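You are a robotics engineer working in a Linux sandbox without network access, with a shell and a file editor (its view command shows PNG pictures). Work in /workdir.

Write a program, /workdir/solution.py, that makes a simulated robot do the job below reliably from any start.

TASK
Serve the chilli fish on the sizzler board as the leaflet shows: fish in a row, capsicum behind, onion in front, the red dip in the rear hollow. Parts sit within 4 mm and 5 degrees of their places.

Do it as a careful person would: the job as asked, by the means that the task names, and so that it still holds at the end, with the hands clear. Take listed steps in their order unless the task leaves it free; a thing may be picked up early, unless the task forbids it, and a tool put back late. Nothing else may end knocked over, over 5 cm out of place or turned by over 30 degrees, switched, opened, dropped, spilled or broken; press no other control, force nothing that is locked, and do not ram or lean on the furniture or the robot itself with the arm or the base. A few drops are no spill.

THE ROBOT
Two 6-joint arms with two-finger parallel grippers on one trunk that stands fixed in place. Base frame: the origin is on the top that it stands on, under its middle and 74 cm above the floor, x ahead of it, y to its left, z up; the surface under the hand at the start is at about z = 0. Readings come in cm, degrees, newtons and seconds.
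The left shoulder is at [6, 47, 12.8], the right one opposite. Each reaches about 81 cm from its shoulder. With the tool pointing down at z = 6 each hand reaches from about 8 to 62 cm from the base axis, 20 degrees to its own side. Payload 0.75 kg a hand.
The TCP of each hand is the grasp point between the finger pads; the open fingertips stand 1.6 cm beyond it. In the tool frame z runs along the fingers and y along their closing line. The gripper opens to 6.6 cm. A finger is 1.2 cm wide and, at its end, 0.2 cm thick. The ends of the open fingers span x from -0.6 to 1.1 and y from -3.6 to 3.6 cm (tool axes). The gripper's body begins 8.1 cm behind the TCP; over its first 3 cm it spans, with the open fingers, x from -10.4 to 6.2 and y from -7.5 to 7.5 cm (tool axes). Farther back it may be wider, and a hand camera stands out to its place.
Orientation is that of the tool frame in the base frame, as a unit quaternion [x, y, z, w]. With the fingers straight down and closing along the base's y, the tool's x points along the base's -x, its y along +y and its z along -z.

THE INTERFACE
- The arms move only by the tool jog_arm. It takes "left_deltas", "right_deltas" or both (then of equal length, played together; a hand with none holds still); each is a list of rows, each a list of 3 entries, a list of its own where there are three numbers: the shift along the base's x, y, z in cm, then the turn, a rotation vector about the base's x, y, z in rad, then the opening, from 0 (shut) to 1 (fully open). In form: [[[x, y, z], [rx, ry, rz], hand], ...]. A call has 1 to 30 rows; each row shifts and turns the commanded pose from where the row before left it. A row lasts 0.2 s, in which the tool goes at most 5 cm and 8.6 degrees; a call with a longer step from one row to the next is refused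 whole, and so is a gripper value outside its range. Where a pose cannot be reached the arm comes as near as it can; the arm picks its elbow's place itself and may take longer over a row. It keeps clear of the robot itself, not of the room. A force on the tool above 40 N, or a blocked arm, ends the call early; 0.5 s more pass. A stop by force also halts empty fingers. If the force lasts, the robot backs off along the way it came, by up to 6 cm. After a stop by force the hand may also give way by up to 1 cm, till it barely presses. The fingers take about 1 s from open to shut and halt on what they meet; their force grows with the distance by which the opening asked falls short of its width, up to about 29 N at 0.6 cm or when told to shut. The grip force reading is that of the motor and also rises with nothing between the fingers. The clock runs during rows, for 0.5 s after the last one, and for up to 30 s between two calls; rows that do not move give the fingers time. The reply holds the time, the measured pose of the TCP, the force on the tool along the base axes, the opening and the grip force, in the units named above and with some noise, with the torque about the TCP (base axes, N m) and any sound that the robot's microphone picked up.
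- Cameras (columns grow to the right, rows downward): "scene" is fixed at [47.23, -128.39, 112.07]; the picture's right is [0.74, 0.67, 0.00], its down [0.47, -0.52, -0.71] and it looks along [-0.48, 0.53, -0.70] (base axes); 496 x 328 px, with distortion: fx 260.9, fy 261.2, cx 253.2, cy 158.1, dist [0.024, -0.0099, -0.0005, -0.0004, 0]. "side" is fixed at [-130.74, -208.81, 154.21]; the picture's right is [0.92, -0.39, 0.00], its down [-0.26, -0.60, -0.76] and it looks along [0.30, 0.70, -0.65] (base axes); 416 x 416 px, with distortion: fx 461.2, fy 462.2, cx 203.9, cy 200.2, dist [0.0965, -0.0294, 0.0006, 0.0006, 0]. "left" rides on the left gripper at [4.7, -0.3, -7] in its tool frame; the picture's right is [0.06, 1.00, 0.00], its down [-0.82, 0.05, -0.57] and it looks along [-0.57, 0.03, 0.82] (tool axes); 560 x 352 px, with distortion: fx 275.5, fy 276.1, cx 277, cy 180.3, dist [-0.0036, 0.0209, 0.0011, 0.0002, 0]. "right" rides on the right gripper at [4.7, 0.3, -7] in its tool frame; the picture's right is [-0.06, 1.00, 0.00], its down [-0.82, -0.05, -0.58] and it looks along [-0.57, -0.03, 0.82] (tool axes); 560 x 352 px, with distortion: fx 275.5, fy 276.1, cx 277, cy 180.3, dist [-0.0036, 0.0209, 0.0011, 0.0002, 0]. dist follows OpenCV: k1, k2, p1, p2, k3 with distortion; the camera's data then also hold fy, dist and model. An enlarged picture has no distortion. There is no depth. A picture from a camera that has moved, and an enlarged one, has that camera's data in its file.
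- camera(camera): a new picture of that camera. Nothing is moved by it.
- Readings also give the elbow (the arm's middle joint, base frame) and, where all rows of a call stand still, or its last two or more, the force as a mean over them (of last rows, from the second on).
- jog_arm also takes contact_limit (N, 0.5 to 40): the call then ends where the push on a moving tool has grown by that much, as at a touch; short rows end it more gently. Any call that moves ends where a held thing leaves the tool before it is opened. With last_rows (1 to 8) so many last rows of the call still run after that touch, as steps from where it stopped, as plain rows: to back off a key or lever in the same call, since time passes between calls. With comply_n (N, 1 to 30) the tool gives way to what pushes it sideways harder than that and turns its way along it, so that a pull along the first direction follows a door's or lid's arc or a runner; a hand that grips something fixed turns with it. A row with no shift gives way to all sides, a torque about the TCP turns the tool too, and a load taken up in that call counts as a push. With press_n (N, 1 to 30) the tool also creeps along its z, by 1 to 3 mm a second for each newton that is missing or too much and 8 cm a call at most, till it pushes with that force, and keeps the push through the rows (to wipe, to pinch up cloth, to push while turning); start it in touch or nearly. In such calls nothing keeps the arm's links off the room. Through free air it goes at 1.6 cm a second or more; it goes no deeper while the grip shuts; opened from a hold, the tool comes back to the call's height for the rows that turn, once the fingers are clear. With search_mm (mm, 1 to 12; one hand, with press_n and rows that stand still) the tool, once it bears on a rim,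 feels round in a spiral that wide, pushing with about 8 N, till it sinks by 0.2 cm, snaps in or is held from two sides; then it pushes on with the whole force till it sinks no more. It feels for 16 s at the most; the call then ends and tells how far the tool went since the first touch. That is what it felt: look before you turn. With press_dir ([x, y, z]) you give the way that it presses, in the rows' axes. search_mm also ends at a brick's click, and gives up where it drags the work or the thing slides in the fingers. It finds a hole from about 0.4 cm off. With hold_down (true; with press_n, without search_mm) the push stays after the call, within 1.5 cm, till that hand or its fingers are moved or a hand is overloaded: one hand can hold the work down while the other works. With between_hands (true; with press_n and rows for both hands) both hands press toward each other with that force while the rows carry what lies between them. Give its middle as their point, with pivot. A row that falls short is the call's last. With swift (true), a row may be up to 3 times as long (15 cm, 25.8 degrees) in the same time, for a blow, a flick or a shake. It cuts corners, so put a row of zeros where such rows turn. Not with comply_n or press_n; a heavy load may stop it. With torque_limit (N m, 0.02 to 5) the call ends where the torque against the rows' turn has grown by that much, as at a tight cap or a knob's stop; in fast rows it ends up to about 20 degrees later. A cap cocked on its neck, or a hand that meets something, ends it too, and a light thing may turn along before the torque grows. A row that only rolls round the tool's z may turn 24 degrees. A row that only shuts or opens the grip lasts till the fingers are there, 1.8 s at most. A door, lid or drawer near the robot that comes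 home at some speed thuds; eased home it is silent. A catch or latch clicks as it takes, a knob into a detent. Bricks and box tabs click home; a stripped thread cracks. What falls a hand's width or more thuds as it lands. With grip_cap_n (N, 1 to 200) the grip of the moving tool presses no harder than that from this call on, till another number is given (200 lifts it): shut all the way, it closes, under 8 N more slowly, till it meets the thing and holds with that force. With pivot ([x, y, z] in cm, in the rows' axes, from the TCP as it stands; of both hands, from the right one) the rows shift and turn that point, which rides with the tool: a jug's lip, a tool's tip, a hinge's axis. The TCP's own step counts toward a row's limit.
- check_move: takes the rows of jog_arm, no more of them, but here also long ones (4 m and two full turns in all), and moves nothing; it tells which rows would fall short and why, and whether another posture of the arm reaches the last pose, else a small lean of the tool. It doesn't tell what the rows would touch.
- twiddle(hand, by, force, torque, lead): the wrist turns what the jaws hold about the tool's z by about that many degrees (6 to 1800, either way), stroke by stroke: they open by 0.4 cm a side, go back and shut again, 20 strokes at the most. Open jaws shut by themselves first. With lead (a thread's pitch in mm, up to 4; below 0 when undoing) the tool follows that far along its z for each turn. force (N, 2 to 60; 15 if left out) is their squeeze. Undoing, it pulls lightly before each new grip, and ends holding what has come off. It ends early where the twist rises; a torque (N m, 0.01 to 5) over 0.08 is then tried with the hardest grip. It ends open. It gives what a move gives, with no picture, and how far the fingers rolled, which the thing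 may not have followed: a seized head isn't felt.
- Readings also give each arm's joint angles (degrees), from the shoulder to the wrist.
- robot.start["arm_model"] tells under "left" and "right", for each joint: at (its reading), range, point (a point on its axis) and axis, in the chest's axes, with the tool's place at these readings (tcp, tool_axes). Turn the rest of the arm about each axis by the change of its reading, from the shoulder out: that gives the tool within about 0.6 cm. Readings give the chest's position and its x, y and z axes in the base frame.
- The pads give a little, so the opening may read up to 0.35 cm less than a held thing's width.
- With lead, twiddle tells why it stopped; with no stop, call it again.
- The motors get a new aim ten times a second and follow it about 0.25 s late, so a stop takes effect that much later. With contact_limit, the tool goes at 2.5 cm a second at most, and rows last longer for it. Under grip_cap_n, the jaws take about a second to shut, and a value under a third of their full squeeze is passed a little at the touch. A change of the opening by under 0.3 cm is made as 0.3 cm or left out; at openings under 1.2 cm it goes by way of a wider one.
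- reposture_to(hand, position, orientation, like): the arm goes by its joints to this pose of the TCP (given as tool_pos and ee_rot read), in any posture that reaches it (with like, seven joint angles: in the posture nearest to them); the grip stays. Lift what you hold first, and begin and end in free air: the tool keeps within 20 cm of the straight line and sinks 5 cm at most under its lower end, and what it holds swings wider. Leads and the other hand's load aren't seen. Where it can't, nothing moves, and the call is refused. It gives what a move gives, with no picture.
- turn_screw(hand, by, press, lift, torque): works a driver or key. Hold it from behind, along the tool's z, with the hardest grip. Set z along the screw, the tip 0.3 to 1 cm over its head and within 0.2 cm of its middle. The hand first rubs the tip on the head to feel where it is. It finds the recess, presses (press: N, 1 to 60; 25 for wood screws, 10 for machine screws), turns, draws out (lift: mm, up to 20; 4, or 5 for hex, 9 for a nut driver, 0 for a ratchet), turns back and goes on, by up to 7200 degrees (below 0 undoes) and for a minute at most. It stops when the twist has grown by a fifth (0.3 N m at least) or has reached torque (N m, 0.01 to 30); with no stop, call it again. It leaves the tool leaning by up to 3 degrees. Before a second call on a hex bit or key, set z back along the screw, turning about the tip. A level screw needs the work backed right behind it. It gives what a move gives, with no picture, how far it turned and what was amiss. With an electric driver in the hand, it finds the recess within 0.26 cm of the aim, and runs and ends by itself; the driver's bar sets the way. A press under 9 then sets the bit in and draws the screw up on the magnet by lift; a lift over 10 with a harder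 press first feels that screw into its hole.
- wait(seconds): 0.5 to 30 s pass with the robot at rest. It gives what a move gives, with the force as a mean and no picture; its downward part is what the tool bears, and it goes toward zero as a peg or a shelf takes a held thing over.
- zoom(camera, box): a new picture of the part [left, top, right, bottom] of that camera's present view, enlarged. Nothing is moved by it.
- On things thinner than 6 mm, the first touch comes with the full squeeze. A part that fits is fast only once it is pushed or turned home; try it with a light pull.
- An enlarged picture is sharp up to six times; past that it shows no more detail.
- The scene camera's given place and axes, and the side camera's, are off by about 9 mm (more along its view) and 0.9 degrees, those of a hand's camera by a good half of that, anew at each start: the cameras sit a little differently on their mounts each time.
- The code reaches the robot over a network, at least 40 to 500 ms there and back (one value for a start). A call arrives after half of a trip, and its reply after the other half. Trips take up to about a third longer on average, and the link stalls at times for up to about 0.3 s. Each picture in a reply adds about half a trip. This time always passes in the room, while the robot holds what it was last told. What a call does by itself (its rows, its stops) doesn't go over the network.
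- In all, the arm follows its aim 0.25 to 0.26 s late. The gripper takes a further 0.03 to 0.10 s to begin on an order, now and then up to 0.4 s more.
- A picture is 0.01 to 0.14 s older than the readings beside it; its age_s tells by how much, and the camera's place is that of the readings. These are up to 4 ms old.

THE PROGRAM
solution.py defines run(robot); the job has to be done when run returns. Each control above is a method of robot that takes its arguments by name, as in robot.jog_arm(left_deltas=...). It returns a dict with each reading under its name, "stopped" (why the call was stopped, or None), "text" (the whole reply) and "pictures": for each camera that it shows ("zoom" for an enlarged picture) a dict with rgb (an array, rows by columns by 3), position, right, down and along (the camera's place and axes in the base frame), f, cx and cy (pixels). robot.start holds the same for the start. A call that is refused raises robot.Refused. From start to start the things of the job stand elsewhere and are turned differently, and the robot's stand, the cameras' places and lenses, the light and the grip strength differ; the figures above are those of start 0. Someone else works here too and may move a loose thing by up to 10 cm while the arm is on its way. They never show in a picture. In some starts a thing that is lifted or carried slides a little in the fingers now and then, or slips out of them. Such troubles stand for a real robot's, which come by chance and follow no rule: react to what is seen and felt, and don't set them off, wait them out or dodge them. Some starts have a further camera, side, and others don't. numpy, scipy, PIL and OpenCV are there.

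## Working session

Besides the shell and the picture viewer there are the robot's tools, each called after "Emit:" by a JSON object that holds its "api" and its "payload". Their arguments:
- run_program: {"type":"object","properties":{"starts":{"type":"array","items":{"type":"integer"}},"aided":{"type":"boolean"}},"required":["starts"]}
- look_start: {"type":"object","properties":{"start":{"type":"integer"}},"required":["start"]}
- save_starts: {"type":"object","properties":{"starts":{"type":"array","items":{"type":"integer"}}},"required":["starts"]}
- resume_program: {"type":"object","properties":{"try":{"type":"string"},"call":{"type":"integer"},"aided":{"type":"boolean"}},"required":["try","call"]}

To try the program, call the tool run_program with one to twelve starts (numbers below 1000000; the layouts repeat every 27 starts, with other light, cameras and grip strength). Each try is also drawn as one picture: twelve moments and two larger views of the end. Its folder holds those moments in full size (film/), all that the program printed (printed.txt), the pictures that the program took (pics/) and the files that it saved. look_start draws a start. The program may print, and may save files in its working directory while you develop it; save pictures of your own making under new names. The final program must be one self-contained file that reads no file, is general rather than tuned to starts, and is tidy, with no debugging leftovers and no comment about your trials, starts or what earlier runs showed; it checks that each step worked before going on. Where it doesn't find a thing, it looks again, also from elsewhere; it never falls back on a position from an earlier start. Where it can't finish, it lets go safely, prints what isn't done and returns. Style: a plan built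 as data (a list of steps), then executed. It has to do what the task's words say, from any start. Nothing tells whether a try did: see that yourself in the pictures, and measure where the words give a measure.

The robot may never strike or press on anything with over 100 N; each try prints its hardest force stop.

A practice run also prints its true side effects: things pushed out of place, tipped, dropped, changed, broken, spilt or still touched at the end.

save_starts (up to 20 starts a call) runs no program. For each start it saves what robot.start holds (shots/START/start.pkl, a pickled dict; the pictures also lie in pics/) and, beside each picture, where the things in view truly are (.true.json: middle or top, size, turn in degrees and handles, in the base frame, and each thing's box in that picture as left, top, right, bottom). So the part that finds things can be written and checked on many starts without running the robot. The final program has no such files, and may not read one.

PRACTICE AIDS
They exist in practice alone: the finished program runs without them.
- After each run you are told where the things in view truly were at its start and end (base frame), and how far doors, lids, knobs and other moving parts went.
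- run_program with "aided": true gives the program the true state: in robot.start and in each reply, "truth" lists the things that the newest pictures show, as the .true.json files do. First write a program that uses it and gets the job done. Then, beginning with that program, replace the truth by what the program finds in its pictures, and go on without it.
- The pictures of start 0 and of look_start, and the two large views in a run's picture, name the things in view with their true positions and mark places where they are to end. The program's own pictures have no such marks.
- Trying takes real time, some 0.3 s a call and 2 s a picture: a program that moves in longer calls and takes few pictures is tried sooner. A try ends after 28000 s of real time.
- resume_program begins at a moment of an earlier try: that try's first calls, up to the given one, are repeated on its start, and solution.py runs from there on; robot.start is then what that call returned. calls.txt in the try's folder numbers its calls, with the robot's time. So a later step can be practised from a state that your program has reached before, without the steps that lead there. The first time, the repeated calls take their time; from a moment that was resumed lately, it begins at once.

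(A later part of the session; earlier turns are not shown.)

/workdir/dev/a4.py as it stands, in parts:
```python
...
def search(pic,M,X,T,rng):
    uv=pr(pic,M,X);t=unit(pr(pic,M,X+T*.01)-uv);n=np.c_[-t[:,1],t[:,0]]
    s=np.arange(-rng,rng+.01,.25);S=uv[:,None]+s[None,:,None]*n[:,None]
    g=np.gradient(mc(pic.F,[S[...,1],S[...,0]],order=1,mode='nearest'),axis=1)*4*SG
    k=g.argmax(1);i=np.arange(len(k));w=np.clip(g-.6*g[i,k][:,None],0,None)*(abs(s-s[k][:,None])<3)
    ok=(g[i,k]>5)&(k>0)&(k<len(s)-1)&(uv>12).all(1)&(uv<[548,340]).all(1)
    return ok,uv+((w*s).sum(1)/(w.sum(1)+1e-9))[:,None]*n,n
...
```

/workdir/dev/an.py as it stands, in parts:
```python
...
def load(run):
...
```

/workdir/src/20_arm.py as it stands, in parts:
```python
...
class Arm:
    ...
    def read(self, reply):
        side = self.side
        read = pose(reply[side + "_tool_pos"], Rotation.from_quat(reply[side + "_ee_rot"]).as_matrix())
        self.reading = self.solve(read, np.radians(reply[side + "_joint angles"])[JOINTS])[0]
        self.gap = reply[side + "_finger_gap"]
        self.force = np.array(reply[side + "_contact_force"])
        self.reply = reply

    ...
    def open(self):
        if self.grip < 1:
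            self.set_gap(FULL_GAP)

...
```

```bash
cd /workdir && grep -nE "FINAL" runs/02[01]_*/notes.txt | cut -c1-700
```

```text
runs/020_start33/notes.txt:1365:FINAL di(0.2 0.0 0.0|1|0) fi(-0.1 0.1 0.0|-1|1) fi(-0.0 0.2 0.0|-1|1) fi(0.0 0.0 0.0|-2|1) fi(-0.2 -0.1 0.1|-1|1) fi(-0.1 -0.1 0.1|-2|1) ca(-0.0 -0.2 0.0|-1|0) ca(0.0 -0.3 0.1|-2|0) on(-0.1 0.2 0.0|-3|0) on(-0.2 0.0 0.1|-1|0) sofar ch(-0.0 0.1 0.0|0|0) sp(0.1 0.1 0.0|0|0) li(0.0 -0.3 0.0|0|0) t=3839 spent 81 cpu 232
runs/020_start34/notes.txt:753:FINAL di(0.1 0.1 0.0|0|0) fi(0.1 0.0 0.0|-1|0) fi(-0.2 -0.1 0.0|-1|0) fi(-0.1 -0.0 0.0|-1|0) fi(-0.3 -0.1 0.0|-2|0) fi(-0.3 0.1 0.0|-1|0) ca(-0.1 -0.1 0.0|1|0) ca(-0.3 -0.1 0.0|-1|0) on(-0.2 0.1 0.0|0|0) on(-0.2 -0.1 0.0|-1|0) so(-0.2 -0.1 0.0|0|0) ch(0.1 -0.0 0.0|0|0) sp(-0.0 0.1 0.0|-1|0) li(0.1 -0.0 0.0|0|0) t=1755 spent 33 cpu 81
runs/020_start35/notes.txt:670:FINAL di(0.1 0.1 0.0|0|0) fi(0.0 -0.2 0.0|-2|0) fi(-0.0 -0.0 0.0|-1|0) fi(0.0 0.0 0.0|-1|0) fi(0.0 -0.2 0.0|-1|0) fi(0.0 -0.1 0.0|-2|0) ca(-0.2 -0.1 0.0|0|0) ca(-0.0 -0.0 0.0|-1|0) on(-0.2 -0.1 0.0|0|0) on(-0.1 -0.0 0.0|-1|0) so(-0.2 0.1 0.0|0|0) ch(0.1 0.2 0.0|0|0) sp(-0.2 0.1 0.0|-1|0) li(-0.0 0.1 0.0|0|0) t=1562 spent 25 cpu 73
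runs/020_start36/notes.txt:728:FINAL di(0.1 0.3 0.0|0|0) fi(0.2 0.0 0.0|-1|0) fi(0.1 0.0 0.0|-1|0) fi(-0.1 -0.2 0.0|-2|0) fi(-0.3 -0.1 0.0|-1|0) fi(-0.1 -0.3 0.0|-1|0) ca(0.0 -0.0 0.0|-1|0) ca(-0.1 -0.2 0.0|-2|0) on(-0.1 -0.0 0.0|-1|0) on(-0.2 -0.2 0.0|-1|0) so(0.2 0.0 0.0|0|0) ch(0.1 -0.1 0.0|0|0) sp(-0.0 0.3 0.0|0|0) li(0.0 0.0 0.0|0|0) t=1813 spent 32 cpu 91
runs/020_start38/notes.txt:905:FINAL di(0.2 0.2 0.0|0|0) fi(-0.0 -0.2 0.0|0|0) fi(-0.1 -0.0 0.0|1|0) fi(-0.1 -0.0 0.0|0|0) fi(-0.2 -0.1 0.0|-1|0) fi(-0.1 -0.2 0.0|-1|0) ca(-0.0 -0.2 0.0|1|0) ca(-0.3 -0.2 0.0|0|0) on(-0.1 -0.0 0.0|-1|0) on(-0.1 -0.1 0.0|-1|0) so(-0.1 -0.3 0.0|0|0) ch(0.2 -0.2 0.0|0|0) sp(0.1 -0.1 0.0|-1|0) li(0.1 -0.1 0.0|0|0) t=2205 spent 30 cpu 88
runs/020_start39/notes.txt:845:FINAL di(0.1 -0.0 0.0|0|0) fi(-0.0 0.1 0.0|0|0) fi(-0.1 0.1 0.0|0|0) fi(0.0 0.2 0.0|0|0) fi(-0.1 -0.1 0.0|0|0) fi(0.1 0.1 0.0|0|0) ca(-0.2 -0.0 0.0|0|0) ca(0.0 0.0 0.0|-1|0) on(-0.0 0.2 0.0|0|0) on(0.2 0.1 0.0|0|0) so(0.0 0.1 0.0|0|0) ch(0.1 0.2 0.0|0|0) sp(-0.1 -0.0 0.0|0|0) li(0.2 0.0 0.0|0|0) t=1858 spent 35 cpu 98
runs/020_start43/notes.txt:701:FINAL di(-0.1 0.2 0.0|-1|0) fi(-0.0 -0.2 0.0|1|1) fi(0.1 0.0 0.0|1|1) fi(-0.1 -0.1 0.0|0|1) fi(-0.0 -0.1 0.0|1|1) fi(-0.1 -0.1 0.0|0|1) ca(-0.0 -0.1 0.1|1|0) ca(-0.0 -0.1 0.1|1|0) on(0.0 -0.1 0.0|1|0) on(-0.2 0.1 0.0|0|0) so(-0.1 0.1 0.0|0|0) ch(0.1 0.0 0.0|0|0) sp(-0.2 0.1 0.0|0|0) li(-0.0 0.0 0.0|0|0) t=1505 spent 28 cpu 82
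runs/020_start44/notes.txt:827:FINAL di(0.1 -0.1 0.0|0|0) fi(0.0 -0.0 0.0|1|0) fi(-0.0 0.0 0.0|1|0) fi(0.0 0.1 0.0|-1|0) fi(0.0 -0.0 0.0|0|0) fi(-0.1 0.0 0.0|1|0) ca(-0.0 0.1 0.0|-2|0) ca(-0.0 0.2 0.0|1|0) on(0.2 -0.0 0.0|0|0) on(-0.1 0.1 0.0|-1|0) so(-0.0 0.0 0.0|0|0) ch(-0.1 0.1 0.0|0|0) sp(0.1 0.0 0.0|0|0) li(0.0 -0.1 0.0|0|0) t=1771 spent 31 cpu 84
runs/020_start45/notes.txt:836:FINAL di(-0.0 -0.0 0.0|1|0) fi(0.1 -0.1 0.0|0|0) fi(-0.0 -0.2 0.0|1|0) fi(0.1 -0.0 0.0|-1|0) fi(-0.2 -0.1 0.0|-2|0) fi(-0.1 0.1 0.0|-2|0) ca(0.1 -0.1 0.0|0|0) ca(0.2 0.1 0.0|1|0) on(0.2 0.1 0.0|-2|0) on(-0.0 -0.0 0.0|0|0) so(0.1 0.1 0.0|0|0) ch(0.0 0.0 0.0|0|0) sp(0.1 0.1 0.0|1|0) li(0.2 -0.1 0.0|0|0) t=1832 spent 38 cpu 91
runs/020_start51/notes.txt:729:FINAL di(0.1 -0.1 0.0|0|0) fi(-0.0 0.2 0.0|-2|0) fi(-0.2 0.0 0.0|1|0) fi(-0.1 0.1 0.0|0|0) fi(-0.2 0.0 0.0|1|0) fi(-0.1 0.2 0.0|-1|0) ca(-0.2 0.1 0.0|0|0) ca(-0.1 0.1 0.0|0|0) on(-0.1 -0.1 0.0|-2|0) on(-0.1 0.2 0.0|0|0) so(0.0 -0.3 0.0|0|0) ch(0.2 -0.0 0.0|0|0) sp(0.1 0.0 0.0|0|0) li(0.1 -0.1 0.0|0|0) t=1650 spent 26 cpu 76
runs/021_start30/notes.txt:1256:FINAL di(-0.1 0.2 0.0|0|0) fi(0.1 -0.1 0.0|1|0) fi(0.2 -0.1 0.0|0|0) fi(0.1 -0.1 0.0|1|0) fi(-0.0 -0.1 0.0|2|0) fi(0.0 -0.1 0.0|1|0) ca(0.1 -0.1 0.0|-1|0) ca(-0.1 -0.3 0.0|0|0) on(0.1 -0.0 0.0|-1|0) on(-0.0 0.0 0.0|0|0) so(-0.0 -0.1 0.0|0|0) ch(0.0 0.0 0.0|0|0) sp(-0.1 -0.2 0.0|1|0) li(0.1 -0.2 0.0|0|0) t=2459 spent 49 cpu 112
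runs/021_start32/notes.txt:755:FINAL di(0.0 0.0 0.0|1|0) fi(0.1 0.1 0.0|0|0) fi(-0.2 0.1 0.0|-1|0) fi(0.0 0.0 0.0|-1|0) fi(-0.1 0.0 0.0|-1|0) fi(-0.3 -0.1 0.0|-2|0) ca(-0.1 -0.1 0.0|-1|0) ca(-0.0 -0.3 0.0|-1|0) on(0.1 -0.0 0.0|0|0) on(-0.1 0.1 0.0|-1|0) so(0.0 0.2 0.0|0|0) ch(-0.0 0.2 0.0|0|0) sp(0.2 0.0 0.0|0|0) li(-0.0 -0.0 0.0|0|0) t=1843 spent 31 cpu 73
runs/021_start40/notes.txt:642:FINAL di(0.0 -0.0 0.0|-1|0) fi(-0.1 -0.2 0.0|1|0) fi(-0.1 0.1 0.0|-1|0) fi(-0.1 0.0 0.0|0|0) fi(0.0 0.0 0.0|-1|0) fi(-0.2 0.2 0.0|0|0) ca(0.0 0.0 0.0|1|0) ca(-0.2 0.2 0.0|-1|0) on(0.0 -0.0 0.0|0|0) on(-0.0 0.2 0.0|0|0) so(-0.1 0.1 0.0|0|0) ch(-0.2 0.1 0.0|0|0) sp(-0.1 -0.0 0.0|0|0) li(0.0 -0.2 0.0|0|0) t=1250 spent 30 cpu 57
runs/021_start41/notes.txt:791:FINAL di(0.0 -0.0 0.0|1|0) fi(0.1 -0.0 0.0|1|0) fi(-0.0 0.0 0.0|2|0) fi(0.1 -0.1 0.0|0|0) fi(-0.3 -0.0 0.0|0|0) fi(-0.2 -0.1 0.0|-1|0) ca(-0.2 -0.1 0.0|-1|0) ca(-0.1 0.2 0.0|-1|0) on(-0.0 0.2 0.0|0|0) on(-0.0 0.1 0.0|0|0) so(0.1 0.1 0.0|0|0) ch(0.0 0.3 0.0|0|0) sp(0.2 0.1 0.0|0|0) li(0.3 -0.0 -0.1|0|3) t=1707 spent 24 cpu 68
runs/021_start42/notes.txt:722:FINAL di(0.2 0.1 0.0|0|0) fi(-0.1 -0.0 0.0|-1|0) fi(-0.0 0.1 0.0|1|0) fi(-0.0 0.2 0.0|0|0) fi(-0.1 0.2 0.0|1|0) fi(-0.1 -0.2 0.0|-1|0) ca(0.0 0.0 0.0|0|0) ca(0.0 -0.1 0.0|0|0) on(-0.1 0.0 0.0|0|0) on(-0.1 -0.0 0.0|-1|0) so(0.1 -0.1 0.0|0|0) ch(0.2 0.0 0.0|0|0) sp(-0.2 0.2 0.0|0|0) li(-0.2 -0.1 0.0|0|0) t=1489 spent 23 cpu 63
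runs/021_start46/notes.txt:716:FINAL di(-0.0 0.1 0.0|-1|0) fi(0.2 -0.1 0.0|0|1) fi(-0.1 -0.0 0.0|-1|1) fi(0.0 0.0 0.0|0|1) fi(0.0 0.0 0.0|-1|1) fi(0.0 0.2 0.0|0|1) ca(-0.1 -0.2 0.1|-1|0) ca(-0.2 0.0 0.1|0|0) on(0.2 -0.0 0.0|0|0) on(-0.2 0.1 0.0|0|0) so(0.1 0.1 0.0|0|0) ch(-0.1 0.2 0.0|0|0) sp(0.0 0.2 0.0|1|0) li(0.2 0.0 0.0|0|0) t=1577 spent 26 cpu 75
runs/021_start47/notes.txt:685:FINAL di(-0.0 0.1 0.0|0|0) fi(-0.0 -0.0 0.0|-2|0) fi(0.1 -0.2 0.0|0|0) fi(0.0 0.0 0.0|-1|0) fi(0.1 -0.0 0.0|0|0) fi(0.0 -0.1 0.0|0|0) ca(-0.1 -0.2 0.0|0|0) ca(0.0 -0.0 0.0|0|0) on(0.3 -0.1 0.0|0|0) on(0.2 0.1 0.0|0|0) so(-0.1 -0.1 0.0|0|0) ch(-0.0 0.0 0.0|0|0) sp(0.1 0.0 0.0|0|0) li(0.0 -0.1 0.0|0|0) t=1292 spent 28 cpu 61
runs/021_start49/notes.txt:2510:FINAL di(0.0 0.1 0.0|0|0) fi(0.1 0.0 0.0|0|0) fi(0.0 -0.1 0.0|-1|0) fi(0.2 -0.1 0.0|0|0) fi(-0.1 -0.3 0.0|-4|0) fi(-0.2 -0.2 0.0|-2|0) ca(-0.0 -0.3 0.0|0|0) ca(-0.0 -0.1 0.0|0|0) on(-0.1 0.0 0.0|-1|0) on(0.1 -0.0 0.0|-1|0) so(0.0 0.1 0.0|0|0) ch(0.1 -0.1 0.0|0|0) sp(0.1 0.1 0.0|0|0) li(0.2 0.1 0.0|0|1) t=5563 spent 134 cpu 305
runs/021_start50/notes.txt:1458:FINAL di(0.0 0.1 0.0|0|0) fi(-0.1 -0.1 0.0|0|0) fi(-0.0 0.0 0.0|0|0) fi(-0.0 0.1 0.0|0|0) fi(-0.1 -0.5 1.7|1|33) fi(0.0 0.2 0.0|-1|0) ca(-0.1 -0.1 0.0|0|0) ca(-0.0 0.0 0.0|1|0) on(0.0 0.1 0.0|-1|0) on(-0.0 0.1 0.0|0|0) so(-0.1 0.1 0.0|0|0) ch(-0.0 0.0 0.0|0|0) sp(-0.0 -0.1 0.0|0|0) li(-0.0 -0.0 0.0|0|0) t=3250 spent 76 cpu 158
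runs/021_start61/notes.txt:1400:FINAL di(-0.1 0.1 0.0|-1|0) fi(0.0 -0.2 0.0|0|0) fi(0.1 -0.0 0.0|0|0) fi(0.0 -0.0 0.0|-1|0) fi(-0.0 0.2 0.0|-1|0) fi(-0.1 0.0 0.0|-1|0) ca(0.2 -0.2 0.0|0|0) ca(-0.1 -0.1 0.0|0|0) on(0.0 0.1 0.0|0|0) on(0.1 0.0 0.0|0|0) so(-0.2 -0.0 0.0|0|0) ch(0.2 -0.0 0.0|0|0) sp(-0.0 0.2 0.0|0|0) li(-0.0 -0.3 0.0|0|0) t=3487 spent 68 cpu 141
```

```bash
cd /workdir && for s in 30 61 50; do echo == $s; grep -nE "^(CHECK|LEG|TROUBLE|ROUND|UNSERVE|SURVEY)" runs/021_start$s/notes.txt | sed -E 's/ +/ /g;s/\[ /[/g;s/ \]/]/g' | awk '/ROUND/{r++} r>=2' | cut -c1-120 | head -70; done; ls runs/021_start61/film
```

```text
== 30
778:ROUND
785:CHECK dish 0 0.37 -0.1 t=1622 (0.4 0.2 0.1|-1|0)
786:LEG left [0. -6.75 1.3] 0.70 tip 0.59 lean 0 cost 6.2 [38.47 12.66] -> [38.31 12.99 1.4] -87 tilt 0
812:CHECK dish 1 0.31 -0.6 t=1678 (0.1 0.3 0.0|0|0)
813:LEG left [0. -6.75 1.3] 0.70 tip 0.59 lean 0 cost 6.2 [38.54 12.77] -> [38.31 12.99 1.4] -87 tilt 0
839:CHECK dish 2 0.11 0.0 t=1734 (-0.1 0.2 0.0|0|0)
841:TROUBLE fish the dish is not where it was
858:SURVEY, missing []
861:CHECK fish 0 4.39 8.6 t=1785 far
862:LEG left [0. 0.08 1.7] 3.30 tip 1.55 lean 10 cost 12.0 [42.61 21.15] -> [38.22 21.18 1.9] 2 tilt 0
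884:CHECK fish 1 0.13 1.5 t=1828 (0.1 -0.1 0.0|1|0)
887:CHECK fish 0 1.76 1.1 t=1829 (-0.0 1.6 0.0|1|0)
888:LEG left [0.6 0.08 1.3] 3.30 tip 1.10 lean 10 cost 10.8 [40.17 17.39] -> [38.43 17.08 1.9] 2 tilt 0
914:CHECK fish 1 0.14 2.8 t=1888 (0.3 -0.2 -0.5|6|31)
915:LEG left [0. 0.08 1.3] 3.30 tip 1.00 lean 0 cost 10.0 [38.41 16.95] -> [38.43 17.08 1.9] 2 tilt 0
938:CHECK fish 2 0.12 -0.3 t=1948 (-0.0 -0.2 -0.5|1|31)
941:CHECK fish 0 4.20 -6.9 t=1950 far
942:LEG left [0. 0.08 1.3] 3.30 tip 1.00 lean 0 cost 8.6 [42.83 13.41] -> [38.65 12.99 1.9] 2 tilt 0
964:CHECK fish 1 0.04 1.5 t=1991 (0.1 -0.1 0.0|1|0)
965:UNSERVE fish 0.57 3.15
972:CHECK fish 0 0.21 -2.7 t=2010 (-0.1 -0.2 -0.5|0|31)
975:CHECK fish 0 1.78 -4.0 t=2013 (-0.0 1.7 0.0|-5|0)
976:LEG left [0. 0.08 1.7] 3.30 tip 1.45 lean 0 cost 13.2 [40.62 9.13] -> [38.86 8.9 1.9] 2 tilt 0
998:CHECK fish 1 0.09 2.0 t=2054 (-0.0 -0.1 0.0|2|0)
1001:CHECK fish 0 4.24 -8.6 t=2057 far
1002:LEG left [-0.6 0.08 1.3] 3.30 tip 1.21 lean 20 cost 11.6 [43.28 5.3] -> [39.07 4.8 1.9] 2 tilt 0
1024:CHECK fish 1 0.02 1.0 t=2101 (0.0 -0.1 0.0|1|0)
1027:CHECK capsicum 0 1.21 -3.9 t=2104 (-0.1 1.1 0.0|-5|0)
1028:LEG left [0. 0.35 0.8] 3.65 tip 0.25 lean 0 cost 16.5 [43.68 17.99] -> [42.51 17.7 1.9] -87 tilt 0
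1047:CHECK capsicum 1 0.08 -0.3 t=2140 (0.1 -0.1 0.0|-1|0)
1050:CHECK capsicum 0 1.16 -1.5 t=2144 (-0.1 1.0 0.0|-2|0)
1051:LEG left [0. 0.35 0.8] 3.65 tip 0.35 lean 10 cost 16.0 [44.12 8.9] -> [42.97 8.71 1.9] -87 tilt 0
1070:CHECK capsicum 1 0.18 1.3 t=2184 (-0.1 -0.3 0.0|0|0)
1073:CHECK onion 0 0.82 2.7 t=2186 (-0.0 0.8 0.0|2|0)
1074:LEG left [0. 0.35 0.8] 3.65 tip 0.35 lean 10 cost 8.8 [35.12 17.43] -> [34.32 17.27 1.9] -87 tilt 0
1093:CHECK onion 1 0.08 0.1 t=2218 (0.1 -0.0 0.0|-1|0)
1096:CHECK onion 0 0.70 3.4 t=2220 (-0.1 0.5 0.0|3|0)
1097:LEG left [0. 0.35 0.8] 3.65 tip 0.35 lean 10 cost 8.8 [35.47 8.45] -> [34.78 8.28 1.9] -87 tilt 0
1116:CHECK onion 1 0.13 0.5 t=2253 (-0.0 0.0 0.0|0|0)
1123:CHECK soy dip 0 0.05 -174.6 t=2267 (-0.0 -0.1 0.0|0|0)
1127:CHECK chilli dip 0 0.17 -132.8 t=2277 (0.0 0.0 0.0|0|0)
1131:CHECK spoon 0 0.22 0.8 t=2285 (-0.1 -0.2 0.0|1|0)
1135:CHECK lime 0 0.12 -122.8 t=2288 (0.1 -0.2 0.0|0|0)
1136:ROUND
1139:CHECK dish 0 0.18 0.3 t=2298 (-0.1 0.2 0.0|0|0)
1142:CHECK fish 0 0.14 0.9 t=2310 (0.1 -0.1 0.0|1|0)
1145:CHECK fish 0 0.89 -3.8 t=2311 (-0.3 -0.8 0.0|-4|0)
1146:LEG left [0. 0.08 1.3] 3.30 tip 1.10 lean 10 cost 18.2 [37.6 17.51] -> [38.39 17.08 1.9] 2 tilt 0
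1165:CHECK fish 1 0.04 0.2 t=2349 (0.2 -0.1 0.0|0|0)
1168:CHECK fish 0 0.06 1.8 t=2351 (0.1 -0.1 0.0|1|0)
1171:CHECK fish 0 0.13 1.8 t=2352 (-0.0 -0.1 0.0|2|0)
1174:CHECK fish 0 0.05 0.9 t=2354 (0.0 -0.1 0.0|1|0)
1177:CHECK capsicum 0 0.06 -0.4 t=2357 (0.1 -0.1 0.0|-1|0)
1180:CHECK capsicum 0 0.22 1.3 t=2359 (-0.1 -0.3 0.0|0|0)
1183:CHECK onion 0 0.09 -0.2 t=2361 (0.1 -0.0 0.0|-1|0)
1186:CHECK onion 0 0.10 0.2 t=2363 (-0.0 0.0 0.0|0|0)
1193:CHECK soy dip 0 0.05 -174.6 t=2375 (-0.0 -0.1 0.0|0|0)
1197:CHECK chilli dip 0 0.08 -132.8 t=2378 (0.0 0.0 0.0|0|0)
1201:CHECK spoon 0 0.21 0.7 t=2385 (-0.1 -0.2 0.0|1|0)
1205:CHECK lime 0 0.12 -122.8 t=2389 (0.1 -0.2 0.0|0|0)
1206:ROUND
1209:CHECK dish 0 0.17 0.4 t=2399 (-0.1 0.2 0.0|0|0)
1212:CHECK fish 0 0.15 0.8 t=2410 (0.1 -0.1 0.0|1|0)
1215:CHECK fish 0 0.04 0.1 t=2412 (0.2 -0.1 0.0|0|0)
1218:CHECK fish 0 0.06 1.8 t=2413 (0.1 -0.1 0.0|1|0)
1221:CHECK fish 0 0.12 1.9 t=2415 (-0.0 -0.1 0.0|2|0)
1224:CHECK fish 0 0.04 1.0 t=2416 (0.0 -0.1 0.0|1|0)
1227:CHECK capsicum 0 0.05 -0.3 t=2420 (0.1 -0.1 0.0|-1|0)
1230:CHECK capsicum 0 0.21 1.3 t=2422 (-0.1 -0.3 0.0|0|0)
1233:CHECK onion 0 0.08 -0.0 t=2424 (0.1 -0.0 0.0|-1|0)
== 61
700:ROUND
707:CHECK dish 0 0.32 -0.6 t=1767 (-0.3 -0.1 0.0|-1|0)
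708:LEG right [0. -6.75 1.3] 0.70 tip 0.59 lean 0 cost 8.9 [38.71 3.15] -> [38.7 2.84 1.4] -92 tilt 0
732:CHECK dish 1 0.44 0.0 t=1841 (0.1 0.4 0.0|0|0)
733:LEG right [0. -6.75 1.3] 0.70 tip 0.64 lean -4 cost 7.9 [39.1 2.66] -> [38.7 2.84 1.4] -92 tilt 0
759:CHECK dish 2 0.19 -0.2 t=1924 (-0.1 0.1 0.0|-1|0)
762:TROUBLE fish the fish is not where it was
781:SURVEY, missing []
784:CHECK fish 0 4.42 8.7 t=1988 far
785:LEG left [0. 0.08 1.7] 3.30 tip 1.45 lean 0 cost 11.8 [43.6 10.33] -> [39.24 11.06 1.9] -2 tilt 0
811:CHECK fish 1 0.26 0.6 t=2053 (0.2 -0.3 0.0|1|0)
812:LEG left [0. 0.35 1.3] 4.55 tip 0.40 lean 0 cost 5.0 [38.99 10.98] -> [39.24 11.06 1.9] -2 tilt 0
831:CHECK fish 2 0.13 0.1 t=2106 (0.1 -0.2 0.0|0|0)
834:CHECK fish 0 1.75 -1.7 t=2108 (0.0 1.7 0.0|-1|0)
835:LEG left [0.6 0.08 1.7] 3.30 tip 1.45 lean 0 cost 12.0 [40.8 6.89] -> [39.05 6.96 1.9] -2 tilt 0
852:TROUBLE fish the fish does not lie in the fingers as it should
864:SURVEY, missing []
867:CHECK fish 0 1.20 1.9 t=2204 (0.3 1.1 0.0|2|0)
868:LEG left [0. 0.08 1.7] 3.30 tip 1.45 lean 0 cost 12.0 [40.2 6.68] -> [39.04 6.96 1.9] -2 tilt 0
891:CHECK fish 1 0.17 0.0 t=2271 (0.2 -0.1 -0.5|4|34)
894:CHECK fish 0 4.39 9.3 t=2274 far
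895:LEG left [0.6 0.08 1.7] 3.30 tip 1.55 lean 10 cost 13.8 [43.21 2.31] -> [38.86 2.87 1.9] -2 tilt 0
921:CHECK fish 1 0.23 0.3 t=2338 (0.1 -0.2 0.0|0|0)
922:LEG left [0. 0.35 1.3] 4.55 tip 0.50 lean 10 cost 5.2 [38.67 2.74] -> [38.86 2.87 1.9] -2 tilt 0
941:CHECK fish 2 0.07 -0.5 t=2383 (0.0 -0.0 0.0|-1|0)
944:CHECK fish 0 1.89 -2.6 t=2385 (0.0 1.9 0.0|-3|0)
945:LEG left [0. 0.7 1.7] 4.55 tip 1.75 lean 29 cost 13.9 [40.58 -1.3] -> [38.69 -1.23 1.9] -2 tilt 0
965:TROUBLE fish the left arm was stopped (stopped in row 5 (left hand): the held thing left the tool; the commanded pos
984:SURVEY, missing []
988:CHECK fish 0 0.48 1.3 t=2483 (0.2 -0.4 -0.5|1|43)
989:LEG right [-0.04 0.35 2.24] 4.45 tip 1.69 lean 14 cost 5.6 [38.28 -1.51] -> [35.13 -28.09 0.32] -90 tilt 33
1011:CHECK fish 1 26.94 -67.2 t=2547 far
1012:LEG right [0. 0.7 1.3] 4.55 tip 0.50 lean -10 cost 7.2 [33.85 -27.74] -> [38.66 -1.23 1.9] -2 tilt 0
1031:CHECK fish 2 0.44 -2.6 t=2606 (0.4 -0.2 0.0|-3|0)
1032:LEG right [0. 0.7 1.3] 4.55 tip 0.50 lean 10 cost 7.0 [38.46 -1.62] -> [38.66 -1.23 1.9] -2 tilt 0
1051:CHECK fish 3 0.10 -0.6 t=2666 (-0.0 0.1 0.0|-1|0)
1054:CHECK fish 0 4.43 10.4 t=2668 far
1055:LEG right [0.6 0.08 1.7] 3.30 tip 1.66 lean 20 cost 14.8 [42.86 -6.06] -> [38.49 -5.33 1.9] -2 tilt 0
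1081:CHECK fish 1 0.07 3.6 t=2737 (0.0 0.0 -0.3|5|20)
1082:LEG right [0. 0. 1.7] 4.55 tip 1.66 lean 20 cost 10.6 [38.49 -5.39] -> [38.49 -5.33 1.9] -2 tilt 0
1105:CHECK fish 2 0.09 -2.9 t=2797 (0.0 0.0 -0.3|-2|20)
1108:CHECK capsicum 0 1.20 -4.1 t=2806 (-0.1 1.1 0.0|-4|0)
1109:LEG left [0. 0.35 0.8] 3.65 tip 0.35 lean 10 cost 16.8 [44.33 7.21] -> [43.13 7.18 1.9] -92 tilt 0
1128:CHECK capsicum 1 0.16 -0.4 t=2857 (0.2 -0.2 0.0|0|0)
1131:CHECK capsicum 0 1.20 -4.0 t=2859 (-0.1 1.1 0.0|-4|0)
1132:LEG right [0. 0.35 0.8] 3.65 tip 0.35 lean 10 cost 20.0 [43.94 -1.88] -> [42.74 -1.81 1.9] -92 tilt 0
1151:CHECK capsicum 1 0.08 0.0 t=2920 (-0.1 -0.1 0.0|0|0)
1154:CHECK onion 0 1.08 5.8 t=2933 (-0.1 1.1 0.0|6|0)
1155:LEG left [0. 0.35 0.8] 3.65 tip 0.35 lean 10 cost 13.8 [36.01 7.69] -> [34.94 7.54 1.9] -92 tilt 0
1172:TROUBLE onion the left arm was stopped (stopped in row 5 (left hand): the held thing left the tool; the commanded p
1189:SURVEY, missing []
1192:CHECK onion 0 0.53 3.0 t=3036 (-0.1 0.5 0.0|3|0)
1193:LEG left [0. 0.35 0.8] 3.65 tip 0.35 lean -10 cost 7.6 [35.48 7.66] -> [34.96 7.53 1.9] -92 tilt 0
1212:CHECK onion 1 0.06 0.0 t=3078 (0.0 0.1 0.0|0|0)
1215:CHECK fish 0 0.45 -6.6 t=3081 (-0.2 -0.4 0.0|-7|0)
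1216:LEG left [-0.6 0.08 1.3] 3.30 tip 1.00 lean 0 cost 18.7 [38.69 7.24] -> [39.04 6.95 1.9] -2 tilt 0
1239:CHECK fish 1 0.30 2.1 t=3151 (0.3 0.1 0.0|2|0)
1240:LEG left [-0.6 0.08 1.7] 3.30 tip 1.75 lean 29 cost 16.1 [39.14 6.67] -> [39.04 6.95 1.9] -2 tilt 0
1259:CHECK fish 2 0.07 0.2 t=3204 (0.1 -0.0 0.0|0|0)
1262:CHECK onion 0 2.12 27.6 t=3207 far
1263:LEG right [0. 0. 1.6] 2.45 tip 1.56 lean 20 cost 17.5 [35.54 -3.36] -> [34.58 -1.46 1.9] -92 tilt 0
1289:CHECK onion 1 0.21 0.4 t=3281 (-0.2 0.2 0.0|0|0)
1290:LEG right [0. 0.35 0.8] 3.65 tip 0.35 lean 10 cost 6.8 [34.75 -1.33] -> [34.58 -1.46 1.9] -92 tilt 0
1309:CHECK onion 2 0.09 0.1 t=3331 (0.1 0.0 0.0|0|0)
1310:UNSERVE fish 0.88 2.68
1313:CHECK fish 0 0.67 7.3 t=3333 (0.6 -0.0 0.0|8|0)
1314:LEG right [0. 0.35 1.3] 4.55 tip 0.40 lean 0 cost 5.1 [38.46 -6.] -> [38.51 -5.33 1.9] -2 tilt 0
1333:CHECK fish 1 0.09 -1.5 t=3382 (-0.1 0.0 0.0|-1|0)
1337:CHECK soy dip 0 0.19 -32.4 t=3385 (-0.2 -0.0 0.0|0|0)
1341:CHECK chilli dip 0 0.16 6.1 t=3387 (0.2 -0.0 0.0|0|0)
== 50
739:ROUND
746:CHECK dish 0 0.32 -0.6 t=1597 (-0.2 0.2 0.0|0|0)
747:LEG left [0. -6.75 1.3] 0.70 tip 0.59 lean 0 cost 6.2 [38.18 8.49] -> [37.9 8.32 1.4] -94 tilt 0
769:CHECK dish 1 0.43 0.0 t=1646 (0.2 0.3 0.0|0|0)
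770:LEG left [0. -6.75 1.3] 0.70 tip 0.59 lean 0 cost 6.2 [38.3 8.17] -> [37.9 8.32 1.4] -94 tilt 0
780:TROUBLE dish the left arm was stopped (stopped in row 3 (left hand): the held thing left the tool; the commanded pos
799:SURVEY, missing []
802:CHECK dish 0 0.05 -0.8 t=1728 (0.1 0.0 0.0|0|0)
805:CHECK fish 0 4.16 -6.5 t=1732 far
806:LEG left [0. 0.08 1.7] 3.30 tip 1.55 lean 10 cost 10.9 [42.81 15.96] -> [38.69 16.48 1.9] -4 tilt 0
828:CHECK fish 1 0.15 -0.3 t=1769 (-0.0 -0.0 0.0|-1|0)
831:CHECK fish 0 1.74 3.7 t=1770 (0.2 1.8 0.0|4|0)
832:LEG left [0.6 0.08 1.3] 3.30 tip 1.00 lean 0 cost 10.6 [40.07 12.07] -> [38.36 12.39 1.9] -4 tilt 0
854:CHECK fish 1 0.22 0.5 t=1821 (-0.0 -0.2 -0.6|10|44)
857:CHECK fish 0 4.10 -9.9 t=1824 far
858:LEG left [-0.6 0.08 1.3] 3.30 tip 1.00 lean 0 cost 10.7 [42.11 7.92] -> [38.03 8.31 1.9] -4 tilt 0
880:CHECK fish 1 0.05 1.3 t=1869 (-0.1 -0.1 0.0|1|0)
881:UNSERVE fish 0.62 1.82
888:CHECK fish 0 0.33 0.5 t=1886 (-0.2 -0.1 -0.5|7|41)
889:LEG left [0. 0.08 1.3] 3.30 tip 1.00 lean 0 cost 18.0 [38.21 12.69] -> [38.36 12.39 1.9] -4 tilt 0
912:CHECK fish 1 0.16 1.8 t=1944 (0.2 -0.0 -0.5|6|38)
915:CHECK fish 0 1.77 -1.6 t=1946 (-0.0 1.8 0.0|-2|0)
916:LEG left [0.6 0.08 1.7] 3.30 tip 1.66 lean -20 cost 14.4 [39.47 4.09] -> [37.7 4.22 1.9] -4 tilt 0
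942:TROUBLE fish the fish is not where it was
959:SURVEY, missing []
963:CHECK fish 0 0.24 17.1 t=2066 (-0.1 -0.2 -0.6|13|50)
964:LEG left [0.09 0.34 2.4] 4.45 tip 2.16 lean -5 cost 5.9 [37.45 4.19] -> [27.63 46.27 0.41] -27 tilt 5
974:TROUBLE fish the left arm was stopped (stopped in row 4 (left hand): the held thing left the tool; the commanded pos
993:SURVEY, missing []
997:CHECK fish 0 0.31 19.6 t=2148 (-0.1 -0.2 -0.6|16|50)
998:LEG left [0.12 0.33 2.51] 4.45 tip 2.37 lean 14 cost 7.3 [37.42 4.35] -> [27.09 46.42 0.47] -87 tilt 15
1007:TROUBLE fish the fingers did not close on the fish as they should
1024:SURVEY, missing []
1028:CHECK fish 0 0.24 21.1 t=2220 (-0.3 -0.2 -0.5|19|42)
1029:LEG left [0.06 0.35 2.24] 4.45 tip 1.99 lean -5 cost 7.4 [37.6 4.45] -> [27.75 46.48 0.44] -27 tilt 0
1039:TROUBLE fish the left arm was stopped (stopped in row 4 (left hand): the held thing left the tool; the commanded po
1056:SURVEY, missing []
1060:CHECK fish 0 0.36 23.8 t=2299 (-0.4 -0.2 -0.6|22|45)
1061:LEG right [0.07 0.35 2.3] 4.45 tip 2.26 lean 25 cost 8.3 [37.56 4.58] -> [27.65 -22.65 0.43] -89 tilt 1
1070:TROUBLE fish the fingers did not close on the fish as they should
1087:SURVEY, missing []
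1091:CHECK fish 0 0.39 33.2 t=2383 (-0.4 0.0 -0.5|32|40)
1092:LEG left [0.09 0.34 2.25] 4.45 tip 2.00 lean -5 cost 7.0 [37.77 4.62] -> [27.58 46.19 0.54] -27 tilt 9
1114:CHECK fish 1 44.04 -32.7 t=2431 far
1115:LEG left [0. 0.08 1.7] 3.30 tip 1.45 lean 0 cost 11.4 [27.08 46.97] -> [37.71 4.23 1.9] -4 tilt 0
1129:TROUBLE fish the fish does not lie in the fingers as it should
1141:SURVEY, missing []
1144:CHECK fish 0 6.26 2.6 t=2545 far
1145:LEG left [0. 0.08 1.7] 3.30 tip 1.66 lean 20 cost 33.7 [41.59 -0.71] -> [34.73 46.62 0.4] -87 tilt 0
1167:CHECK fish 1 42.52 -82.4 t=2605 far
1168:TROUBLE fish the fish cannot be brought to its place
1179:SURVEY, missing []
1182:CHECK fish 0 1.42 37.7 t=2655 (1.4 0.1 0.0|37|0)
1183:LEG left [0. 0.7 1.3] 4.55 tip 0.65 lean 0 cost 15.6 [38.33 10.96] -> [41.72 46.86 0.4] 62 tilt 0
1205:CHECK fish 1 34.70 66.1 t=2703 far
1206:LEG left [-0.6 0.08 1.3] 3.30 tip 1.21 lean 20 cost 9.6 [41.89 46.9] -> [38.35 12.38 1.9] -4 tilt 0
1225:CHECK fish 2 0.03 0.7 t=2744 (-0.0 0.0 0.0|-1|0)
1228:CHECK fish 0 0.73 0.1 t=2755 (0.7 0.2 0.0|-1|0)
1229:LEG left [0. 0.35 1.3] 4.55 tip 0.40 lean 0 cost 5.0 [38.17 7.57] -> [38.03 8.29 1.9] -4 tilt 0
1248:CHECK fish 1 0.10 0.5 t=2793 (0.0 0.0 0.0|0|0)
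1251:CHECK fish 0 46.75 -82.7 t=2802 far
1252:LEG left [0. 0.35 1.3] 4.55 tip 0.50 lean 10 cost 5.4 [35. 46.81] -> [37.38 0.12 1.9] -4 tilt 0
1271:CHECK fish 1 0.18 -1.0 t=2843 (0.0 0.0 0.0|-1|0)
1274:CHECK capsicum 0 1.18 -4.5 t=2845 (-0.1 1.1 0.0|-5|0)
1275:LEG left [0. 0.35 0.8] 3.65 tip 0.25 lean 0 cost 16.7 [43.65 12.4] -> [42.47 12.46 1.9] -94 tilt 0
1298:CHECK capsicum 1 0.25 -1.0 t=2910 (0.1 -0.3 0.0|-1|0)
1299:LEG left [0. 1. 0.8] 3.80 tip 0.25 lean 0 cost 5.2 [42.24 12.36] -> [42.47 12.46 1.9] -94 tilt 0
1318:CHECK capsicum 2 0.00 -0.1 t=2950 (-0.0 -0.2 0.0|0|0)
1321:CHECK capsicum 0 1.13 -4.5 t=2953 (-0.2 1.1 0.0|-4|0)
1322:LEG left [0. 0.35 0.8] 3.65 tip 0.35 lean 10 cost 17.5 [42.89 3.46] -> [41.76 3.49 1.9] -94 tilt 0
00_0s.png
01_76s.png
02_173s.png
03_343s.png
04_666s.png
05_921s.png
06_1137s.png
07_1558s.png
08_2129s.png
09_2623s.png
10_3063s.png
11_3488s.png
```

```bash
cd /workdir && cat dev/sm.py | head -60; python3 dev/z6.py 020 021 2>&1 | cut -c1-170 | head -90
```

```text
"""sm.py PREFIX start:idx ... [-c colour]"""
from show import *
a=sys.argv[2:];col=None;cols=None;sc=1
if '-c' in a: i=a.index('-c');col=a[i+1];del a[i:i+2]
if '-n' in a: i=a.index('-n');cols=int(a[i+1]);del a[i:i+2]
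I=[];c={}
for x in a:
    n,ids=x.split(':');run=glob.glob('runs/%s_start%s'%(sys.argv[1],n))[0]
    if n not in c: c={n:views_of(run)}
    log,arms,F=c[n]
    for i in map(int,ids.split(',')):
        if any(f['i']==i for f in F): I.append(overlay(log,arms,F,i,1,col))
        else: I.append(img(mkview(log[i],arms)))
cols=cols or (2 if len(I)<5 else 3);grid(I,cols,sc=min(1,1400/560/cols))
== s/020_start33
== s/020_start34
== s/020_start35
== s/020_start36
== s/020_start38
board pics 80-81 [ 0.1 -0.2] feel dish left [0. 6.75 1.3 ] 0.70 tip 0.69 lean 9 cost 8.4 [36.93 48.57] -> [39.2 12.24 1.4 ] -95 tilt 0
dish pics 81-736 [0.2 0. ] feel onion left [0. 0.35 0.8 ] 3.65 tip 0.25 lean 0 cost 6.5 [27.55 -0.37] -> [34.75 8.06 1.9 ] -96 tilt 0
== s/020_start39
board pics 80-81 [ 0.4 -0.2] feel dish left [0. 6.75 1.3 ] 0.70 tip 0.64 lean 4 cost 7.0 [40.24 48.84] -> [38.5 13.38 1.4 ] -87 tilt 0
== s/020_start43
== s/020_start44
board pics 78-80 [0.3 0. ] feel dish left [0. 6.75 1.3 ] 0.70 tip 0.64 lean -4 cost 6.8 [38.08 48.66] -> [38.21 12.81 1.4 ] -82 tilt 0
dish pics 79-677 [0.1 0.2] feel onion left [0. 1. 0.8] 3.80 tip 0.35 lean 10 cost 6.7 [30.26 -1.67] -> [33.9 16.76 1.9 ] -83 tilt 0
== s/020_start45
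dish pics 184-804 [ 0.1 -0.2] feel onion left [0. 0.35 0.8 ] 3.65 tip 0.25 lean 0 cost 6.6 [27.55 -2.1 ] -> [33.14 7.39 1.9 ] -87 tilt 0
== s/020_start51
board pics 78-79 [ 0.4 -0.1] feel dish left [0. 6.75 1.3 ] 0.70 tip 0.59 lean 0 cost 6.2 [37.05 50.19] -> [36.2 17.33 1.4 ] -91 tilt 0
== s/021_start30
dish pics 78-822 [ 0.1 -0.2] feel onion left [0. 0.35 0.8 ] 3.65 tip 0.25 lean 0 cost 6.6 [28.66 -0.92] -> [34.5 8.29 1.9 ] -87 tilt 0
board pics 1020-1021 [ 0.2 -0.1] feel dish left [ 0. -6.75 1.3 ] 0.70 tip 0.59 lean 0 cost 6.2 [38.54 12.77] -> [38.31 12.99 1.4 ] -87 tilt 0
== s/021_start32
board pics 81-124 [0.2 0. ] home dish left [ 0. -6.75 1.3 ] 0.70 tip 0.59 lean 0 cost 6.2 [39.15 12.95] -> [38.8 13. 1.4] -86 tilt 0
== s/021_start40
== s/021_start41
dish pics 139-201 [-0.1  0.2] feel fish left [0. 0.35 1.3 ] 4.55 tip 0.40 lean 0 cost 5.0 [27.68 -0.77] -> [37.44 21.11 1.9 ] 1 tilt 0
== s/021_start42
== s/021_start46
== s/021_start47
== s/021_start49
dish pics 138-567 [ 0.2 -0.2] feel capsicum left [0. 1. 0.8] 3.80 tip 0.25 lean 0 cost 5.3 [27.06 -0.72] -> [41.83 8.41 1.9 ] -90 tilt 0
board pics 684-901 [ 0.2 -0.1] feel dish left [ 0. -6.75 1.3 ] 0.70 tip 0.59 lean 0 cost 6.2 [37.92 12.62] -> [37.77 13.01 1.4 ] -91 tilt 0
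== s/021_start50
board pics 923-1697 [ 0.2 -0.1] home capsicum left [0. 0.35 0.8 ] 3.65 tip 0.25 lean 0 cost 16.7 [43.65 12.4 ] -> [42.47 12.46 1.9 ] -94 tilt 0
dish pics 1696-1765 [ 0.2 -0.1] home capsicum left [0. 0.35 0.8 ] 3.65 tip 0.35 lean 10 cost 17.5 [42.89 3.46] -> [41.76 3.49 1.9 ] -94 tilt 0
== s/021_start61
dish pics 245-670 [-0.1  0.2] feel onion left [0. 0.35 0.8 ] 3.65 tip 0.25 lean 0 cost 6.5 [35.03 7.31] -> [34.86 7.6 1.9 ] -92 tilt 0
```

View /workdir/runs/021_start42/film.png

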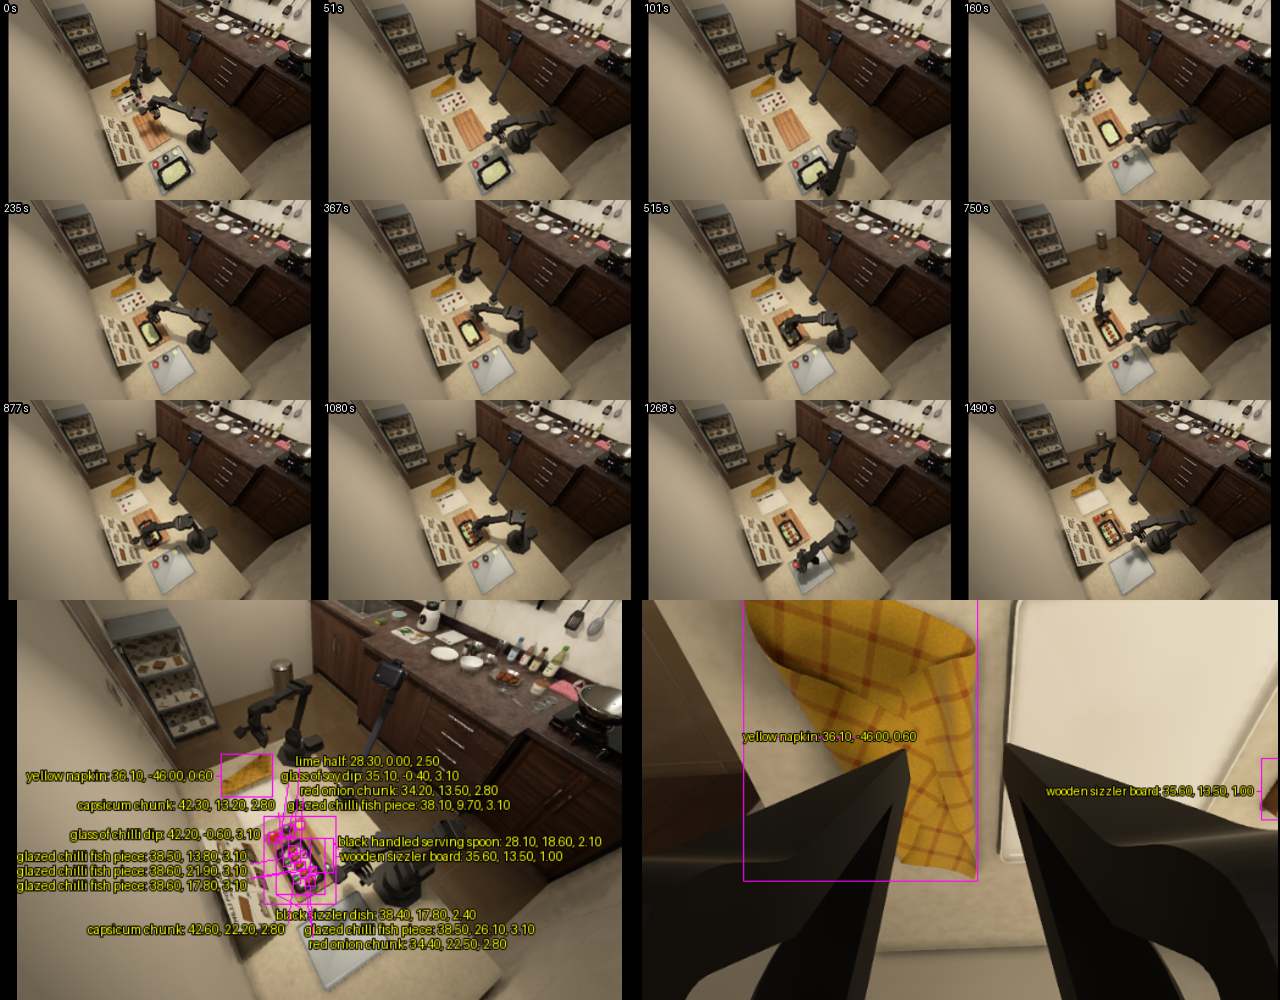

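```bash
cd /workdir && cat > dev/z7.py <<'EOF'
"""every 0.1 change of the dish after it was served, with what happened between"""
import pickle,sys,glob,re,numpy as np
np.set_printoptions(precision=2,suppress=True,linewidth=200)
for run in sorted(sum([glob.glob('/workdir/runs/%s*'%p) for p in sys.argv[1:]],[])):
    L=pickle.load(open(run+'/log.pkl','rb'));N=open(run+'/notes.txt').read().split('\n')
    ctx={};leg='';what='';rounds=0;first=None;end=len(L)
    for l in N:
        if l.startswith('ROUND'): rounds+=1
        if l.startswith('CHECK'): what=l.split()[1]
        if l.startswith('LEG'): leg=what+' '+re.sub(r' +',' ',l)[4:].split('cost')[0]+('re' if 0 else '')
        m=re.search(r'pic (\d+)',l)
        if m:
            ctx[int(m.group(1))]=(l.split()[0],leg)
            if first is None and what=='fish': first=int(m.group(1))
            if rounds<2: end=int(m.group(1))
    last={};print('==',run[-13:])
    for i,e in enumerate(L):
        if i<first or i>end: continue
        for t in e['out'].get('truth') or []:
            k='board' if 'board' in t['name'] else 'dish' if 'dish' in t['name'] else None
            if not k: continue
            p=np.array(t['centre'][:2]+[t['yaw']])
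            if k in last and np.abs(p-last[k][0]).max()>.05:
                c=ctx.get(max([j for j in ctx if j<=i],default=0),('',''));c0=ctx.get(last[k][1],('',''))
                print(' ',k,'%d-%d'%(last[k][1],i),p-last[k][0],c0[0],'>',c[0],c[1][:70])
            last[k]=(p,i)
EOF
python3 dev/z7.py 021 020 | cut -c1-130 | head -150
```

```text
== s/020_start33
== s/020_start34
== s/020_start35
== s/020_start36
== s/020_start38
  board 208-209 [0.  0.1 0. ]  > feel fish right [0. 0.35 1.3 ] 4.55 tip 0.40 lean 0 
  board 454-455 [0.1 0.  0. ]  > feel capsicum left [0. 1. 0.8] 3.80 tip 0.25 lean 0 
  dish 455-456 [0.  0.1 0. ]  > feel capsicum left [0. 1. 0.8] 3.80 tip 0.25 lean 0 
  board 487-488 [-0.1  0.   0. ]  > feel capsicum right [0. 1. 0.8] 3.80 tip 0.25 lean 0 
  board 534-535 [0.1 0.  0. ]  > home capsicum left [0. 1. 0.8] 3.80 tip 0.35 lean 10 
  dish 534-535 [ 0.  -0.1  0. ]  > home capsicum left [0. 1. 0.8] 3.80 tip 0.35 lean 10 
  dish 549-550 [0.  0.1 0. ]  > feel capsicum left [0. 1. 0.8] 3.80 tip 0.35 lean 10 
  dish 597-598 [ 0.  -0.1  0. ]  > home capsicum left [0. 1. 0.8] 3.80 tip 0.35 lean 10 
  dish 735-736 [0.1 0.  0. ]  > feel onion left [0. 0.35 0.8 ] 3.65 tip 0.25 lean 0 
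  dish 736-737 [0. 0. 1.]  > feel onion left [0. 0.35 0.8 ] 3.65 tip 0.25 lean 0 
== s/020_start39
  dish 169-170 [0.1 0.  0. ]  > feel fish left [0. 0.35 1.3 ] 4.55 tip 0.40 lean 0 
== s/020_start43
== s/020_start44
  dish 477-478 [0.  0.1 0. ] home > home capsicum left [0. 1. 0.8] 3.80 tip 0.35 lean 10 
  dish 676-677 [0.  0.1 0. ]  > feel onion left [0. 1. 0.8] 3.80 tip 0.35 lean 10 
  dish 758-759 [ 0.  -0.1  0. ]  > home onion left [0. 0.35 0.8 ] 3.65 tip 0.25 lean 0 
== s/020_start45
  dish 581-582 [-0.1  0.   0. ]  > feel capsicum left [0. 1. 0.8] 3.80 tip 0.25 lean 0 
  dish 679-680 [0.1 0.  0. ]  > feel capsicum left [0. 1. 0.8] 3.80 tip 0.25 lean 0 
  dish 803-804 [ 0.  -0.1  0. ]  > feel onion left [0. 0.35 0.8 ] 3.65 tip 0.25 lean 0 
== s/020_start51
  dish 315-316 [0.1 0.  0. ] home > home fish left [0. 0.35 1.3 ] 4.55 tip 0.40 lean 0 
== s/021_start30
  dish 606-607 [0.  0.1 0. ]  > feel capsicum left [0. 1. 0.8] 3.80 tip 0.35 lean 10 
  board 821-822 [ 0.  -0.1  1. ]  > feel onion left [0. 0.35 0.8 ] 3.65 tip 0.25 lean 0 
  dish 821-822 [ 0.  -0.3  0. ]  > feel onion left [0. 0.35 0.8 ] 3.65 tip 0.25 lean 0 
== s/021_start32
  dish 627-628 [0.  0.1 1. ]  > feel capsicum left [0. 1. 0.8] 3.80 tip 0.35 lean 10 
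== s/021_start40
== s/021_start41
  dish 200-201 [-0.1  0.1  1. ]  > feel fish left [0. 0.35 1.3 ] 4.55 tip 0.40 lean 0 
  board 621-622 [ 0.  -0.1  0. ]  > feel onion left [0. 0.35 0.8 ] 3.65 tip 0.25 lean 0 
  dish 621-622 [ 0.  -0.1  0. ]  > feel onion left [0. 0.35 0.8 ] 3.65 tip 0.25 lean 0 
== s/021_start42
  dish 497-498 [ 0.  -0.1  0. ]  > feel capsicum left [0. 1. 0.8] 3.80 tip 0.25 lean 0 
== s/021_start46
  dish 582-583 [-0.1  0.1  0. ]  > feel onion left [0. 1. 0.8] 3.80 tip 0.35 lean 10 
== s/021_start47
== s/021_start49
  dish 506-507 [ 0.  -0.2  0. ]  > feel capsicum left [0. 1. 0.8] 3.80 tip 0.25 lean 0 
  dish 566-567 [ 0.1 -0.1  0. ]  > feel capsicum left [0. 1. 0.8] 3.80 tip 0.25 lean 0 
  board 684-685 [ 0.1 -0.1  0. ]  > feel onion left [0. 0.35 0.8 ] 3.65 tip 0.25 lean 0 
  dish 684-685 [ 0.  -0.1  0. ]  > feel onion left [0. 0.35 0.8 ] 3.65 tip 0.25 lean 0 
== s/021_start50
  dish 546-547 [0.  0.1 0. ]  > home onion left [0. 1. 0.8] 3.80 tip 0.35 lean 10 
  dish 548-549 [0.1 0.  1. ]  > home onion left [0. 1. 0.8] 3.80 tip 0.35 lean 10 
  board 923-924 [0.1 0.  0. ]  > feel lime left [0. 0. 1.9] 4.05 tip 1.20 lean 10 
== s/021_start61
  dish 669-670 [-0.1  0.1  0. ]  > feel onion left [0. 0.35 0.8 ] 3.65 tip 0.25 lean 0 
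  board 716-717 [-0.1  0.   0. ]  > home onion right [0. 0.35 0.8 ] 3.65 tip 0.35 lean 10 
  board 729-730 [0.1 0.  0. ]  > feel onion right [0. 0.35 0.8 ] 3.65 tip 0.35 lean 10 
```

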